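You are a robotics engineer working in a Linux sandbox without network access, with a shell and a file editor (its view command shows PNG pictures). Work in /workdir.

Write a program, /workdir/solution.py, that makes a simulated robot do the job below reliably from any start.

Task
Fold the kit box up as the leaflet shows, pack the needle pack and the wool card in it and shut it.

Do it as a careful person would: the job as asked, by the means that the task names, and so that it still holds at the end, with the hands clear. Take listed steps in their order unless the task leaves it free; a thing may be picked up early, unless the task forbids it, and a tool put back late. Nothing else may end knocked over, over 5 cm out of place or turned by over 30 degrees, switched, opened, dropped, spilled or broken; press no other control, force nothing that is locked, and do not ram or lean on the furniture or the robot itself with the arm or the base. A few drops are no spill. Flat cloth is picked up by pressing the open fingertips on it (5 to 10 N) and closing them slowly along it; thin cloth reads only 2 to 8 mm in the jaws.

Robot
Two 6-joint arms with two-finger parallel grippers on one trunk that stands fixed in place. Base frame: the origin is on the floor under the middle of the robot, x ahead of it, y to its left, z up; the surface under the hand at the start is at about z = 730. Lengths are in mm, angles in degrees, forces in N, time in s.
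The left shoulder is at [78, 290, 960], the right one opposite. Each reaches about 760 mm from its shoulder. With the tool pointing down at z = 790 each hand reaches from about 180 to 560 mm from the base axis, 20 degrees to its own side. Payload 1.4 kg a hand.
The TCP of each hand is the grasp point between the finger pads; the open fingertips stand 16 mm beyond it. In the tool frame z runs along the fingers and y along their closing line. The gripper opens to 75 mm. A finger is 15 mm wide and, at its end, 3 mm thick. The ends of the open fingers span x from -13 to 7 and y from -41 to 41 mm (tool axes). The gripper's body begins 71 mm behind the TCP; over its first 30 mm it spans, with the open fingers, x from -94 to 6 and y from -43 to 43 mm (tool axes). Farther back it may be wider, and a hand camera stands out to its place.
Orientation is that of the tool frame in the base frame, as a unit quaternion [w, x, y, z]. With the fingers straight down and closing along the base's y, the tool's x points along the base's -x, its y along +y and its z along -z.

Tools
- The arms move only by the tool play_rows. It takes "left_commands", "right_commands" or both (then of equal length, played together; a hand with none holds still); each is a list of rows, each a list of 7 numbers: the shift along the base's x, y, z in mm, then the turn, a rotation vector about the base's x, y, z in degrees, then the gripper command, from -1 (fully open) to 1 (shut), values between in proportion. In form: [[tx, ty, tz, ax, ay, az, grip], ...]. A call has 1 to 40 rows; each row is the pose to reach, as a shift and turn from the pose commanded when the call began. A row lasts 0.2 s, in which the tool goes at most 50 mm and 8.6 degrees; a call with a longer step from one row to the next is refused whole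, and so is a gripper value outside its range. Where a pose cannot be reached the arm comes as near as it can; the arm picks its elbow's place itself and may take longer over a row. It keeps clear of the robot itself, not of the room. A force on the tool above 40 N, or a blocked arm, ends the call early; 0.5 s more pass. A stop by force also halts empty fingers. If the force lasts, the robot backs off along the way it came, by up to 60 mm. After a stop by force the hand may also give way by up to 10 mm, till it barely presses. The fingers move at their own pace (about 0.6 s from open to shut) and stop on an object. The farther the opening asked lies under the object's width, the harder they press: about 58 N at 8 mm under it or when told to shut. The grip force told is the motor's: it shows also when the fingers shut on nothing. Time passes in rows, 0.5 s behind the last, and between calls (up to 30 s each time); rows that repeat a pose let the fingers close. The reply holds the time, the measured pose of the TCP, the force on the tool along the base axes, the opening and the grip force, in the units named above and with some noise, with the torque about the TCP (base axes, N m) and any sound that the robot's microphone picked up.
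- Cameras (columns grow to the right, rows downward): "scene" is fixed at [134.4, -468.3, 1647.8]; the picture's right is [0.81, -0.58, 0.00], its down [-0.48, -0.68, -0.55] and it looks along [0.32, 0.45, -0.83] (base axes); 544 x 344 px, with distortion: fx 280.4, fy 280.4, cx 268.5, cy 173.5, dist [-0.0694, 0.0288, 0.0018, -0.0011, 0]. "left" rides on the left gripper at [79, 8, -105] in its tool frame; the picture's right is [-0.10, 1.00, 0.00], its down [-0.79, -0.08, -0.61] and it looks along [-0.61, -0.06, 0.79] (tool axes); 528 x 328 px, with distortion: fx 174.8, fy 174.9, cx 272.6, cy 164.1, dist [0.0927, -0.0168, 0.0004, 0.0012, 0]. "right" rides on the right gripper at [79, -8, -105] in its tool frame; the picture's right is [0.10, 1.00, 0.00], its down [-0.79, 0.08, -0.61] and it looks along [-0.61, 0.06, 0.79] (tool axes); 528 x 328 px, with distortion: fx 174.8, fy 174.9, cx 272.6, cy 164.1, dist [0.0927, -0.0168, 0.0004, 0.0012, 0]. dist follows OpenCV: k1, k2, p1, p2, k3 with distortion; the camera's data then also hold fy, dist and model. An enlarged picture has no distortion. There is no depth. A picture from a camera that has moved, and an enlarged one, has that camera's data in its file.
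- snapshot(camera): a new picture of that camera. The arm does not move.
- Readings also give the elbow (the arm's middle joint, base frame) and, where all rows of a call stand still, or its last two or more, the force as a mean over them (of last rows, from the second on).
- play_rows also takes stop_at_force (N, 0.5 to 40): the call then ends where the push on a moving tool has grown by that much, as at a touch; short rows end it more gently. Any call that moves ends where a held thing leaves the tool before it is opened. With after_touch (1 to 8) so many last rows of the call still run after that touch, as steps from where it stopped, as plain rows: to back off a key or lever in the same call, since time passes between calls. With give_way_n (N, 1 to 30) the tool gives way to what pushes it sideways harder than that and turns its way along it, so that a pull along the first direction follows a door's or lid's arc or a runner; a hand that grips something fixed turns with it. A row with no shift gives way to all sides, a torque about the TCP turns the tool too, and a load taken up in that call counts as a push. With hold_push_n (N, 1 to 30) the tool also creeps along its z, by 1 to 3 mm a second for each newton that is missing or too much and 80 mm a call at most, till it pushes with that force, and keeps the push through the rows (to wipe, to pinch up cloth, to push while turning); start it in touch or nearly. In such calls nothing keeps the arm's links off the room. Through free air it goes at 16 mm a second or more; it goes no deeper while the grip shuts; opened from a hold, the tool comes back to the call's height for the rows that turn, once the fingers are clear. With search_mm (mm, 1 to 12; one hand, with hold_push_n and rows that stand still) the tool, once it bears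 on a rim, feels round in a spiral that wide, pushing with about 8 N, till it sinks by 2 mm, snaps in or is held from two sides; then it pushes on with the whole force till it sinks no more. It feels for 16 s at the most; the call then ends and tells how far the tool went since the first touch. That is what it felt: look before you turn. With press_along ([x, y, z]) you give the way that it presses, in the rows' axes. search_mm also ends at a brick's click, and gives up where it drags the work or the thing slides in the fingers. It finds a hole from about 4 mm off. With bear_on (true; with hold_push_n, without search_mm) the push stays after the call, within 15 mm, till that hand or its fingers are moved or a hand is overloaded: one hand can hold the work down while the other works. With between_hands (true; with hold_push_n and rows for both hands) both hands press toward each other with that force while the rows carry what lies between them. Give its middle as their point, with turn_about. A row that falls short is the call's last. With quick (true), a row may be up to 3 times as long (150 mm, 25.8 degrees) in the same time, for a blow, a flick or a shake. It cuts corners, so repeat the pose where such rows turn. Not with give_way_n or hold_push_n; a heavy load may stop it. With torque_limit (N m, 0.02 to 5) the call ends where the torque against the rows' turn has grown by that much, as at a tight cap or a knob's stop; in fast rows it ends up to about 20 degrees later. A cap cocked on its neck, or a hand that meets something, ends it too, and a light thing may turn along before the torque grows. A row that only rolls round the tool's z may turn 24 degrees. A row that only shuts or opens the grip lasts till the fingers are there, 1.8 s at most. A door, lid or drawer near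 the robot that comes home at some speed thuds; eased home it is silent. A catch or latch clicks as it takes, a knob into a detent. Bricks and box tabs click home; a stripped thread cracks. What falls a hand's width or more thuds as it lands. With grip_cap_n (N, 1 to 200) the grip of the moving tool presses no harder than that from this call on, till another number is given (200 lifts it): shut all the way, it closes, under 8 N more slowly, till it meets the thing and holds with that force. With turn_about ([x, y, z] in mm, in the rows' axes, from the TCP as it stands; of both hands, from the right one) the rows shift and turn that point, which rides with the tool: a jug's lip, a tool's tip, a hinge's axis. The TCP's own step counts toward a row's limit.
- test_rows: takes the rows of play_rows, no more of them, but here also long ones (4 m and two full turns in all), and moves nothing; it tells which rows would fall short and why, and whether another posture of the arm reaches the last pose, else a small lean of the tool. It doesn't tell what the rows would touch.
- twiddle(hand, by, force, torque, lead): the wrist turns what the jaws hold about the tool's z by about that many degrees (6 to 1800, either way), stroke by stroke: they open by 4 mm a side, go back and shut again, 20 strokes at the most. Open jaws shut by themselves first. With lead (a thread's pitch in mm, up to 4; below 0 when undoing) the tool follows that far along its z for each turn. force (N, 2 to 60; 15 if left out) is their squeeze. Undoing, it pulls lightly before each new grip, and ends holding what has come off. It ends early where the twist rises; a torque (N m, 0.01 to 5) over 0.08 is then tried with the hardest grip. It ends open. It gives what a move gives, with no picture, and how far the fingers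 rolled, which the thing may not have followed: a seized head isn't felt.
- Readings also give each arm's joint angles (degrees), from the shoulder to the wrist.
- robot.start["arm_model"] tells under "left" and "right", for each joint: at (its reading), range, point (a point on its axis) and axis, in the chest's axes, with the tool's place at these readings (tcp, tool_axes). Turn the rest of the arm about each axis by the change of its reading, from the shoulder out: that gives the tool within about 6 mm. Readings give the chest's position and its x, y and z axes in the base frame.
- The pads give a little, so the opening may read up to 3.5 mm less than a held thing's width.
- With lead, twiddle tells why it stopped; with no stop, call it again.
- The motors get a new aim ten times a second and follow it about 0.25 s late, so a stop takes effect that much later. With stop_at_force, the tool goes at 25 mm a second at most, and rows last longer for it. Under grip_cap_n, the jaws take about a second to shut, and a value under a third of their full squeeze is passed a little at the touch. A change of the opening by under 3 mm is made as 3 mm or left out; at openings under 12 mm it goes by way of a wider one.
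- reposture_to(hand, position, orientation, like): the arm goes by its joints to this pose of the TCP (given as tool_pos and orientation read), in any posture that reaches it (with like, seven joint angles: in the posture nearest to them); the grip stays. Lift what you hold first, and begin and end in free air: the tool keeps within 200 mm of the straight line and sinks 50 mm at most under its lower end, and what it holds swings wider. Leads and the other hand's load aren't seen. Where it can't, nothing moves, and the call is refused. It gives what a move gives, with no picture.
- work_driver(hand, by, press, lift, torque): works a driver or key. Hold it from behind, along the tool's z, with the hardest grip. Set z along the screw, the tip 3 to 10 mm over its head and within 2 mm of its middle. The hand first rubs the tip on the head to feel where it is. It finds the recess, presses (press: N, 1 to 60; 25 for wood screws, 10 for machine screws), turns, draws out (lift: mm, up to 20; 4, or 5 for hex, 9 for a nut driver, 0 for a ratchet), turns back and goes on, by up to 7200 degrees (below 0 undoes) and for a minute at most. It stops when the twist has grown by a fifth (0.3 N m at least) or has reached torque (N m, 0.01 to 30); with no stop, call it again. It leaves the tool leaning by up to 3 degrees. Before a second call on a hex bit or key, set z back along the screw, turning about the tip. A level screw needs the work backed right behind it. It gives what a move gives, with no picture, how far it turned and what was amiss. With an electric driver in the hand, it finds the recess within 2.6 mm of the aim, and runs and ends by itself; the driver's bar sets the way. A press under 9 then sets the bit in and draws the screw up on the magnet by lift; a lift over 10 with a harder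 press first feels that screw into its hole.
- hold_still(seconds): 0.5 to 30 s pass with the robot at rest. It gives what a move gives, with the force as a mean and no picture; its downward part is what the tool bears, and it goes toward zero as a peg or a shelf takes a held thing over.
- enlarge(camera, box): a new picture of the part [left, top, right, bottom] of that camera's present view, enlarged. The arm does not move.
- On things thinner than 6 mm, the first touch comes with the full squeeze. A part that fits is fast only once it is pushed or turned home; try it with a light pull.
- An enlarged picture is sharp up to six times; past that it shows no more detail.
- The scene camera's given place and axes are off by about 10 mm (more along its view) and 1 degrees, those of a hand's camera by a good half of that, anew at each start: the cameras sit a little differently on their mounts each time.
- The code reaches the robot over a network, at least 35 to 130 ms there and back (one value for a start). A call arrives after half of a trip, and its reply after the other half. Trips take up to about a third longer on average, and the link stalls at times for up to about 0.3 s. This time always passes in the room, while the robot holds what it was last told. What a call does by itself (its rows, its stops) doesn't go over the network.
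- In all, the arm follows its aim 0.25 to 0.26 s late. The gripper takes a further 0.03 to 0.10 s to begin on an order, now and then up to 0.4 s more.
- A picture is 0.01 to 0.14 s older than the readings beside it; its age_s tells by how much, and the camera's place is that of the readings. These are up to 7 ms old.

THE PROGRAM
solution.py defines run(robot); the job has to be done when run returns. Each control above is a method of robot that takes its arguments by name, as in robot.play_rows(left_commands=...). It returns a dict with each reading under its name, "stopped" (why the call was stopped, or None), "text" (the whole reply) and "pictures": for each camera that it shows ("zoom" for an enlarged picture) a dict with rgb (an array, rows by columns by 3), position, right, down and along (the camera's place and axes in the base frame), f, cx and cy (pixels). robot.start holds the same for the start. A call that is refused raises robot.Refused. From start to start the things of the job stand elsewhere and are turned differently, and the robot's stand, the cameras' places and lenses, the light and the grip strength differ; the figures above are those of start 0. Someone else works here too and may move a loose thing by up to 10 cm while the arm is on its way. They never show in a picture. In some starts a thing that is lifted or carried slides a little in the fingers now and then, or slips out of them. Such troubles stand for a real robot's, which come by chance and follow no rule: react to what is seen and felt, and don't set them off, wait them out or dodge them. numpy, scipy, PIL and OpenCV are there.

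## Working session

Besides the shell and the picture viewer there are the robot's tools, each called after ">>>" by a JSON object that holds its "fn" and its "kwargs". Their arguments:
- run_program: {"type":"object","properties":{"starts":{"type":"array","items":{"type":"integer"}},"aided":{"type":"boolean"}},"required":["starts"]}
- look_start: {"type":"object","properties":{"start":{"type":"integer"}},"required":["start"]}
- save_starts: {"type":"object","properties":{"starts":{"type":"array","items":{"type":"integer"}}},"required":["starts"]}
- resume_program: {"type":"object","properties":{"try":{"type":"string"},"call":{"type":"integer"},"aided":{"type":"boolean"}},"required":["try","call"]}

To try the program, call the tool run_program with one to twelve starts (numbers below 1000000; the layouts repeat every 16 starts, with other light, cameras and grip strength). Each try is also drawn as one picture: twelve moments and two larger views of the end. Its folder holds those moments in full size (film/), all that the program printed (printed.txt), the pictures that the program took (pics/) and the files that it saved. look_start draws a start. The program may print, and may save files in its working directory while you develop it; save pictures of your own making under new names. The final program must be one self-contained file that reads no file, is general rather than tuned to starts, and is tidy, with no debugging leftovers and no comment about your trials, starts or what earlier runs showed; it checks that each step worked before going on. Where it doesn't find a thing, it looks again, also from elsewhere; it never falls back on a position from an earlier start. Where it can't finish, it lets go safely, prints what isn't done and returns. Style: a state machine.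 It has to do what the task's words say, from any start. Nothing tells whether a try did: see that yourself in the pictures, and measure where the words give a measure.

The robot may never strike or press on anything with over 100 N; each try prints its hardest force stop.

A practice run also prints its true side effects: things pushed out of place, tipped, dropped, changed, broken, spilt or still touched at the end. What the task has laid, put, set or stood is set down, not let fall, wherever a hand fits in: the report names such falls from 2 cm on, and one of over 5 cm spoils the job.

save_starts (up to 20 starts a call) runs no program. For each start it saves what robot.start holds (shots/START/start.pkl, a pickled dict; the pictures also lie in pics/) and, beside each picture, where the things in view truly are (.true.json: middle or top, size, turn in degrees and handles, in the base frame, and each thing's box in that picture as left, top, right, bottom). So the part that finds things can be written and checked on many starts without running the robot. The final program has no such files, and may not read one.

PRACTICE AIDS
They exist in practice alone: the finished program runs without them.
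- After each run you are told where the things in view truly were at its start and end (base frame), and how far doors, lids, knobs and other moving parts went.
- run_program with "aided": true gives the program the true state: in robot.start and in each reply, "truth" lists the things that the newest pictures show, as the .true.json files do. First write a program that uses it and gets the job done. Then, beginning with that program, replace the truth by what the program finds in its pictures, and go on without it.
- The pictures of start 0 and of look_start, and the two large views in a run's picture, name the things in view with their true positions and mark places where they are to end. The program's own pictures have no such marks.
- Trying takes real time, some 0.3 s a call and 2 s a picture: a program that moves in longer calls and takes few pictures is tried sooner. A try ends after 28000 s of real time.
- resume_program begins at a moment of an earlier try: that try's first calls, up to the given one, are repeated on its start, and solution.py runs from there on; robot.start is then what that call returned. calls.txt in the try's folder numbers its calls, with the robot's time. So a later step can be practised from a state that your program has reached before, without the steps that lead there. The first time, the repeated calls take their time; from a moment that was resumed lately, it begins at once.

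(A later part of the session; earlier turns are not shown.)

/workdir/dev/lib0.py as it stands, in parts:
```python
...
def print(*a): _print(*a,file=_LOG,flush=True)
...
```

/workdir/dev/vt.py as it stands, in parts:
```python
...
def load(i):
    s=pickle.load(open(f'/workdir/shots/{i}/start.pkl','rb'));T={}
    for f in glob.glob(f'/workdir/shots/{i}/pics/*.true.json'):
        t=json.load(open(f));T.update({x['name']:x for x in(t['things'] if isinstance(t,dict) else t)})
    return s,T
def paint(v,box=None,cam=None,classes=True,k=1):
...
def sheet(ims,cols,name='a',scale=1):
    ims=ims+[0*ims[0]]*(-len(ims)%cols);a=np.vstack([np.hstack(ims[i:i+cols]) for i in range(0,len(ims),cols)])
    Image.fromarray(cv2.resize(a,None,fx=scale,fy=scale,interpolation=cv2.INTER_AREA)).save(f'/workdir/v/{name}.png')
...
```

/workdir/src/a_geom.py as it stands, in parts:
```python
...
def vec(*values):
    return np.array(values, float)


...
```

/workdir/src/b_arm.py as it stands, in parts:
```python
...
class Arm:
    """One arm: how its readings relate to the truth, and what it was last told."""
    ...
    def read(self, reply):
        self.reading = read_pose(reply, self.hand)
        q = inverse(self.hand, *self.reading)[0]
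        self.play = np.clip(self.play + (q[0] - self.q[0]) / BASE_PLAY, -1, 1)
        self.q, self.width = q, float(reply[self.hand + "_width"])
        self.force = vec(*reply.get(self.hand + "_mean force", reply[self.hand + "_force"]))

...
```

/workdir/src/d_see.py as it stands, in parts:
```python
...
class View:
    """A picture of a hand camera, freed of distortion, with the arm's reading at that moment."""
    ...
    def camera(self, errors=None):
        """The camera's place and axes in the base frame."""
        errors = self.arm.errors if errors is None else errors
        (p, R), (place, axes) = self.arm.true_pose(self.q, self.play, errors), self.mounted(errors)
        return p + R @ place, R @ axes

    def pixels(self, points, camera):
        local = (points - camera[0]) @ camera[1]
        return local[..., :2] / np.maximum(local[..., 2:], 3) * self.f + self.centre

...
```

```bash
cd /workdir && for f in dev/e39.py dev/e40.py dev/e41.py dev/e42.py dev/e19.py dev/e18.py; do echo "## $f"; cat $f; done; cat t8.py t9.py; ls runs | tr '\n' ' '
```

```text
## dev/e39.py
def run(robot):
    b=Hands(robot);box=again(b,'058_start15/winged');h='left';o='right';side=-box.away
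    if MOCK: box=Box(411,-39,-3,box.angles).but({'left side':89,'right side':89,'left back ear':80,'right back ear':83,'left lid wing':83,'lid flap':87})
    names=[f'{s} back ear' for s in('left','right')];ways=[b.ear_way(h,box,n) for n in names];log([(b.arms[h].room(w),w[0].width) for w in ways])
    b.press(o,Aim(box.place(0,-73,55),leaning(side,20,-box.back),0),12)
    for n in names:
        box=true_box(b,box);b.fold_ear(h,b.ear_way(h,box,n),5)
    b.lift(o,50);park(b,o)
    for name,sh,end,sides in(('left lid wing',-10*Y,167,(-1,)),('lid flap',-15*X,173,(1,-1))):
        box=true_box(b,box);f=box.flap(name,sh);stroke(b,h,f,*best_stroke(b,h,f,end,25,sides),end,25,20)
    save_state(b,'winged');box=true_box(b,box);sh=-15*box.away
    b.press(o,Aim(box.place(0,-10,3),leaning(side,20,-box.back),0),12)
    name='left lid wing';way=[wing_way(box,name,a,min(a/2,8),22) for a in np.linspace(0,44,8)];log([round(b.arms[h].room([a])) for a in way])
    b.travel(h,way[0].but(-32*way[0].R[:,2],width=26),TABLE+70);b.settle(h,within=2);b.move(h,way[0].but(width=26));b.grip(h,0,cap=30)
    b.move(h,*way[:4]);rep(b,h,'lift');b.move(h,*way[4:]);b.wait(2);rep(b,h,'lift')
    b.move(h,*way[6:2:-1]);b.let_go(h,22,45)
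    box=true_box(b,box)
    if MOCK: box.angles['back wall']=22
    bw,lid=box.angles['back wall'],box.angles['lid'];R=astride(box.flap('lid'),48,0,side);way=[]
    for a in np.linspace(bw,91,8):
        f=box.but({'back wall':a,'lid':lid+min(9,(a-bw)/3)}).flap('lid',sh);n=f.normal(f.angle);slope=max(62,f.angle)
        way.append(Aim(f.at(f.angle,143)-1.5*n-20*f.radial(slope),R,0,fingertip(R,-box.back,6),min((a-bw)/20,1.3)*n-np.clip((55-f.angle)/10,0,2)*f.radial(f.angle)))
    b.travel(h,way[0].but(25*box.back,force=(0,0,0)),TABLE+150);b.settle(h,within=2);b.work(h,*way[:4],stride=25);rep(b,h,'half');b.work(h,*way[4:],stride=25);b.wait(4);rep(b,h,'upright')
    b.work(h,*[w.but(force=w.force*.3) for w in way[:1:-1]],stride=25);b.move(h,b.arms[h].aim.but(40*box.back,force=(0,0,0)));b.lift(o,90);log(tstr(b.reply));save_state(b,'open')
## dev/e40.py
def run(robot):
    b=Hands(robot);box=again(b,'059_start15/open');h='left';o='right';side=-box.away
    if MOCK: box=Box(410,-38,-3,box.angles).but({'back wall':42,'lid':0})
    st=[(48,0,0,0),(62,3,1,0),(76,6,2,0),(87,10,3,0),(89,25,4,.5),(89,38,4.5,2),(89,50,5,2),(89,60,5.5,2),(89,68,6,2),(89,74,6.3,2),(89,80,6.6,2),(89,86,7,2),(89,90,8,2)]
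    way=lid_way(box,st,33,side);log([round(b.arms[h].room([a])) for a in way])
    b.press(o,Aim(box.place(0,-74.5,55),leaning(side,35,-box.back),0),12)
    b.travel(h,way[0].but(30*box.back,force=(0,0,0)),TABLE+90);b.settle(h,within=2)
    for i,(s,a) in enumerate(zip(st,way)):
        b.work(h,a,stride=12);rep(b,h,str(s[:2]))
        if i in(5,8,10): snap(b,'right',f'r{i}')
        if i==5: save_state(b,'half')
    b.wait(3);rep(b,h,'shut');snap(b,'right','r12');b.lift(o,60)
    save_state(b,'pressed');b.lift(h,50);log(tstr(b.reply));b.wait(10);log(tstr(b.reply));snap(b,'right','r13')
## dev/e41.py
def run(robot):
    b=Hands(robot);box=again(b,'057_start15/wings');h='left';o='right';side=-box.away
    if MOCK: box=Box(406,-32,-1,box.angles).but({'left side':89,'right side':89,'left back ear':80,'right back ear':83,'left lid wing':24})
    b.press(o,Aim(box.place(0,-71,55),leaning(side,20,-box.back),0),12)
    for n in('left back ear','right back ear'):
        box=true_box(b,box);b.fold_ear(h,b.ear_way(h,box,n),5)
    b.lift(o,50);park(b,o)
    box=fold(b,box,h,'left lid wing',-10*Y,167,86,(-1,),(24,38,100))
    box=fold(b,box,h,'lid flap',-15*X,128,60)
    save_state(b,'winged');box=raise_back(b,box,h,o);save_state(b,'open')
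    if MOCK: box.angles['back wall']=42
    close(b,box,h,o)
## dev/e42.py
def run(robot):
    b=Hands(robot);box=again(b,'061_start15/open');h='left';o='right'
    if MOCK: box=Box(411,-44,-4,box.angles).but({'back wall':42})
    close(b,box,h,o)
## dev/e19.py
def run(robot):
    b=Hands(robot);box=again(b,'034_start15/pulled');h='right';o='left'
    sh=-20*box.away;side=-box.away
    carry,squeeze=b.roll_over(box,sh)
    first=carry[0].but(-15*box.back)
    b.travel(h,first);b.settle(h,within=2)
    b.move(h,*carry,stride=10);rep(b,h,'carry')
    for i in range(5):
        b.move(h,squeeze[i],stride=5,swing=4,grip_cap_n=20);rep(b,h,f'squeeze{i}')
    b.grip(h,0);rep(b,h,'shut');b.grip(h,0,cap=200);rep(b,h,'hard');save_state(b,'squeezed')
    zoomat(b,box.place(0,-60,30),100,'z0')
    b.move(h,b.arms[h].aim.but(force=6*box.back-18*Z));rep(b,h,'down')
    b.let_go(h,35,60);b.lift(o,90);save_state(b,'front')
    zoomat(b,box.place(0,-40,30),130,'z1')
## dev/e18.py
def run(robot):
    b=Hands(robot);box=again(b,'033_start15/front');h='right';o='left'
    sh=-20*box.away;side=-box.away
    b.travel(h,Aim(box.place(0,-200,110),leaning(side,0),40))
    f=box.flap('inner wall',sh);way=b.pull_way(box,sh,20,88)
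    b.press(o,b.best_hold(o,[box.place(x,55,3) for x in(-15,0,15)],way),15)
    d=b.seize(h,f,side,0,f.angle,88,22);way=b.pull_way(box,sh,d,88)
    for i in(0,4,8): b.move(h,*way[i:i+4],stride=12);rep(b,h,'pull')
    b.wait(4);b.move(h,*[w.but(force=w.force*k) for w,k in zip(way[10:5:-1],(.7,.5,.3,.1,0))]);rep(b,h,'eased')
    b.let_go(h,36);save_state(b,'pulled')
    if MOCK: box=box.but({'front wall':50,'inner wall':40})
    box=true_box(b,box);carry,squeeze=b.roll_over(box,sh)
    first=carry[0].but(-15*box.back);log('first',(first.place-b.c0)@b.B)
    b.travel(h,first);b.settle(h,within=2)
    for i in range(0,12,4):
        b.move(h,*carry[i:i+4],stride=10);rep(b,h,f'carry{i}')
    zoomat(b,box.place(0,-60,30),100,'z0');save_state(b,'cupped')
    for i in range(0,9,3):
        b.move(h,*squeeze[i:i+3],stride=10,grip_cap_n=20);rep(b,h,f'squeeze{i}')
    b.grip(h,0);rep(b,h,'shut');b.grip(h,0,cap=200);rep(b,h,'hard');save_state(b,'squeezed')
    b.move(h,b.arms[h].aim.but(force=5*box.back-18*Z));rep(b,h,'down')
    b.let_go(h,35,60);b.lift(o,90);save_state(b,'front')
    zoomat(b,box.place(0,-40,30),130,'z1')
exec(open('dev/vt.py').read())
np.set_printoptions(precision=2)
S={}
def cuboid(v,c,t,L,W,H):
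    R=turn(Z*t['yaw']);P=vec(*[vec(*t['centre'][:2],730+z)+R@vec(a*L/2,b*W/2,0) for a in(1,-1) for b in(1,-1) for z in(H-1,H)])
    m=np.zeros(v.open.shape,'u1');cv2.fillConvexPoly(m,cv2.convexHull(v.pixels(P,c).round().astype('i4')),1);return m>0
for i in range(16):
  for h in HANDS:
    s,T=load(i);k=T['kit box'];box=Box(*k['centre'][:2],k['yaw'])
    v=View(Arm(h,s),s['pictures'][h]);f=Fit([v],box,place=(0,0,0),camera=(10,3)).search().refine()
    if f.share<.9 or f.count<60: print(i,h,round(f.share,2),f.count);continue
    b,c=f.model(f.values);c=c[0];d=v.drawn(b,c).astype('u1');er=cv2.erode(d,np.ones((5,5)))>0
    light=v.rgb.mean(2);grey=v.open&(np.ptp(v.rgb,axis=2)<.3*light)&(light>.5*np.percentile(light,95));n=v.rgb/np.median(v.rgb[grey],axis=0)
    F=np.dstack([v.light,v.tint,n[...,1]/n[...,0],n[...,2]/n[...,1]])
    yy,xx=np.mgrid[:328,:528];P=v.on_plane(np.c_[xx.ravel(),yy.ravel()],730,c).reshape(328,528,3)
    ring=(cv2.dilate(d,np.ones((25,25)))>0)&~(cv2.dilate(d,np.ones((5,5)))>0)&(P[...,0]>k['centre'][0]-150)&(P[...,0]<k['centre'][0]+150)&(v.light>.5)
    for name,m in(('card',er),('table',ring),('floor',(P[...,0]<k['centre'][0]-270)&(v.tint>.05)),('needle',cuboid(v,c,T['needle pack'],115,26,20)),('wool',cuboid(v,c,T['wool card'],70,36,18))):
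        m=m&v.open
        if m.sum()>30: S.setdefault(name,[]).append(np.percentile(F[m],[5,50,95],axis=0))
for n,a in S.items():
    a=np.array(a);print(n,len(a))
    for j,q in enumerate(('light','tint','g/r','b/g')): print('  ',q,'min5',a[:,0,j].min().round(2),'medians',np.percentile(a[:,1,j],[0,50,100]),'max95',a[:,2,j].max().round(2))
print(T['needle pack'],T['wool card'])
exec(open('dev/vt.py').read())
ims=[]
for p in sorted(glob.glob('runs/0[3-6]*/*.pkl')):
    d=pickle.load(open(p,'rb'))
    if 'pic' not in d or d['pic'].get('dist') is None: continue
    h=min(HANDS,key=lambda h:np.linalg.norm(d['arms'][h]['reading'][0]-d['pic']['position']))
    if np.linalg.norm(d['arms'][h]['reading'][0]-d['pic']['position'])>200: continue
    ims.append((p,h))
print(len(ims),[p[5:8]+p[-7:-4] for p,h in ims])
out=[]
for p,h in [x for x in ims if x[0][5:8]+x[0][-6:-4] in('052c0','052c1','060r5','060r8','06013','062r0','062r1','063r5','063r4')]:
    v,d=kept(p,h);box,T=tbox(d['truth'],{n:(90 if p>'runs/055' or 'side' in n or 'ear' in n else 0) for n in CREASES})
    f=Fit([v],box).refine();print(p,f.values[6:9],round(f.share,2),f.count)
    out+=[paint(v,f.box,None,False),paint(v)]
sheet(out,4,scale=.75)
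002_start6 003_start9 004_start6 005_start6 006_start6 007_start15 008_start15 009_start15 009_start7 010_start15 011_start15 012_start15 013_start15 014_start15 015_start15 016_start15 017_start15 018_start15 019_start15 020_start15 021_start15 022_start15 023_start15 024_start15 025_start15 026_start15 027_start15 028_start15 029_start15 030_start15 031_start15 032_start15 033_start15 034_start15 035_start15 036_start15 037_start15 038_start15 039_start15 040_start15 041_start15 042_start15 043_start15 044_start15 045_start15 046_start15 047_start15 048_start15 049_start15 050_start15 051_start15 052_start15 053_start15 054_start15 055_start15 056_start15 057_start15 058_start15 059_start15 060_start15 061_start15 062_start15 063_start15 
```

View /workdir/start0/pics/000_scene.png

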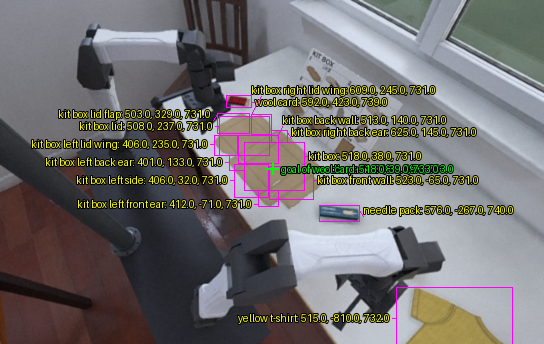

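```bash
cd /workdir && cat > t10.py <<'E'
exec(open('dev/vt.py').read())
ims=[]
for i in (0,2,3,5,8,9,13,14):
    s,T=load(i)
    for h,n in(('left','wool card'),('right','needle pack')):
        v=View(Arm(h,s),s['pictures'][h]);c=v.pixels(vec(*T[n]['centre']),v.camera());u,w=[int(x) for x in c]
        for cl in(False,True):
            im=np.pad(paint(v,classes=cl),((60,60),(60,60),(0,0)));ims.append(cv2.resize(im[w:w+120,u:u+120],None,fx=1.4,fy=1.4,interpolation=cv2.INTER_CUBIC))
sheet(ims,8)
for i in range(16):
    s,T=load(i);print(i,[(n[:6],[int(x) for x in T[n]['centre']],int(T[n]['yaw'])) for n in T if 'kit box ' not in n and 'centre' in T[n] and 'goal' not in n and 'yaw' in T[n]])
print(T['wool card'],T['needle pack'],[T[n] for n in T if 'goal' in n])
E
python3 t10.py; sed -E 's/ (lfe|rfe|ls|rs|fw|wt|iw)=[-0-9.]+//g; s/\[ +/[/g; s/ +/ /g' runs/063_start15/log.txt | cut -c1-200 | grep -v '^ r ' | tail -16
```

```text
0 [('kit bo', [518, 38, 731], 3), ('needle', [576, -267, 740], -43), ('wool c', [592, 423, 739], 131), ('thread', [627, -540, 751], -90)]
1 [('kit bo', [404, 8, 731], 32), ('needle', [506, -290, 740], -146), ('wool c', [445, 330, 739], -92)]
2 [('kit bo', [402, -105, 731], 17), ('needle', [501, -377, 740], -116), ('wool c', [514, 271, 739], -162), ('thread', [527, -640, 751], -90)]
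3 [('kit bo', [504, -41, 731], 141), ('needle', [508, -380, 740], -32), ('wool c', [542, 315, 739], 175)]
4 [('kit bo', [415, 18, 731], 20), ('needle', [502, -238, 740], 60), ('wool c', [431, 401, 739], 16), ('thread', [527, -540, 751], -90)]
5 [('kit bo', [406, 194, 731], 174), ('needle', [484, -218, 740], 29), ('wool c', [430, 486, 739], 71), ('thread', [527, -440, 751], -90)]
6 [('kit bo', [375, 128, 731], -3), ('needle', [472, -206, 740], -117), ('wool c', [490, 497, 739], -166)]
7 [('kit bo', [437, -26, 731], -3), ('needle', [560, -330, 740], 102), ('wool c', [488, 358, 739], -7)]
8 [('kit bo', [512, 70, 731], -173), ('needle', [659, -326, 740], 150), ('wool c', [578, 352, 739], -74), ('thread', [677, -540, 751], -90)]
9 [('kit bo', [368, 71, 731], 35), ('needle', [400, -234, 740], -7), ('wool c', [466, 472, 739], 154)]
10 [('kit bo', [463, -15, 731], -11), ('needle', [587, -294, 740], -75), ('wool c', [600, 351, 739], -35)]
11 [('kit bo', [416, -19, 731], 19), ('needle', [476, -303, 740], 166), ('wool c', [447, 360, 739], -44)]
12 [('kit bo', [426, 23, 731], 11), ('needle', [486, -282, 740], 149), ('wool c', [454, 383, 739], 6), ('thread', [577, -540, 751], -90)]
13 [('kit bo', [437, -40, 731], -7), ('needle', [436, -327, 740], -57), ('wool c', [612, 381, 739], -78)]
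14 [('kit bo', [452, -86, 731], -27), ('needle', [579, -345, 740], -76), ('wool c', [528, 324, 739], 37)]
15 [('kit bo', [443, 50, 731], -23), ('needle', [490, -221, 740], -45), ('wool c', [515, 435, 739], -1)]
{'name': 'wool card', 'centre': [515.0, 435.0, 739.0], 'size': [110.0, 51.0, 18.0], 'yaw': -1.0, 'tilt': 0, 'foot_top_z': [730.0, 748.0], 'box': [376, 129, 421, 176]} {'name': 'needle pack', 'centre': [490.0, -221.0, 740.0], 'size': [135.0, 36.0, 20.0], 'yaw': -45.0, 'tilt': 0, 'foot_top_z': [730.0, 750.0], 'box': [64, 125, 107, 178]} []
42 l at [2.6 13.7 93.5] miss [-2.6 6.1 -9.2] [2. 1.1 -0.7] F [-0.6 1.7 2. ] w 0.0 | [410, -42, 739] -4.0 t6 bw=90.5 lbe=90.4 llw=87.5 l=59.1 lf=68.9 rbe=91.4 rlw=90.0
STATE half t 1088.1
32 l at [4.3 13.7 91.1] miss [-4.3 5.6 -7.8] [1.6 1.5 -0.9] F [0.2 3.2 3.9] w 0.0 | [411, -42, 731] -4.0 t0 bw=90.5 lbe=90.4 llw=87.5 l=57.6 lf=69.9
NOTE stopped in row 2 (right hand): the held thing left the tool; the commanded pose is now the measured one []
20 l at [4. 9.5 83.2] miss [-4. 8.3 -2.9] [1.6 1.3 -0.9] F [-1.5 3.2 4.6] w 0.0 | [411, -41, 731] -4.0 t0 bw=90.5 lbe=90.4 llw=87.6 l=64.6 lf=97.0
20 l at [0.4 8.1 58. ] miss [-0.4 7. 16. ] [-0.1 0.1 -0.6] F [0.6 1.1 4.9] w 0.0 | [408, -38, 731] -4.0 t0 bw=88.9 lbe=90.4 llw=87.8 l=86.4 lf=103.8
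23 l at [-0.6 10.3 51.8] miss [0.6 3.2 16.8] [-0.6 0.1 -0.6] F [0.5 0.2 13.9] w 0.0 | [408, -37, 731] -4.0 t0 bw=87.4 lbe=89.4 llw=87.9 l=91.5 lf=102.9
28 l at [-0.9 10.4 51.4] miss [0.9 2.3 13.9] [-0.7 0. -0.8] F [1.4 -0. 18.4] w 0.0 | [408, -37, 731] -4.0 t0 bw=87.3 lbe=89.4 llw=87.9 l=91.4 lf=104.5
NOTE stopped in row 4 (right hand): the held thing left the tool; the commanded pose is now the measured one []
47 l at [-2.3 13.4 48.9] miss [2.3 -0.8 15.3] [-1.3 -0.1 -0.9] F [1.4 -0.3 6.6] w 0.0 | [407, -36, 731] -4.0 t0 bw=87.7 lbe=89.5 llw=88.0 l=95.0 lf=84.8
out l at [-2.3 13.4 48.9] miss [2.3 -0.8 15.3] [-1.3 -0.1 -0.9] F [2.7 -0.3 6.7] w 0.0 | [407, -36, 731] -4.0 t0 bw=87.7 lbe=89.5 llw=88.0 l=95.0 lf=84.8
STATE in t 1099.0
shut l at [-1.7 13.4 49.1] miss [1.7 -1.9 6. ] [-1. -0.1 -1. ] F [1.8 -0.8 6.5] w 0.0 | [407, -36, 731] -4.0 t0 bw=87.7 lbe=89.5 llw=88.0 l=95.0 lf=84.8
STATE pressed t 1102.6
[407, -36, 731] -4.0 t0 bw=87.7 lbe=89.5 llw=88.0 l=95.0 lf=84.8
[407, -36, 731] -4.0 t0 bw=87.7 lbe=89.5 llw=88.0 l=95.0 lf=84.8
```

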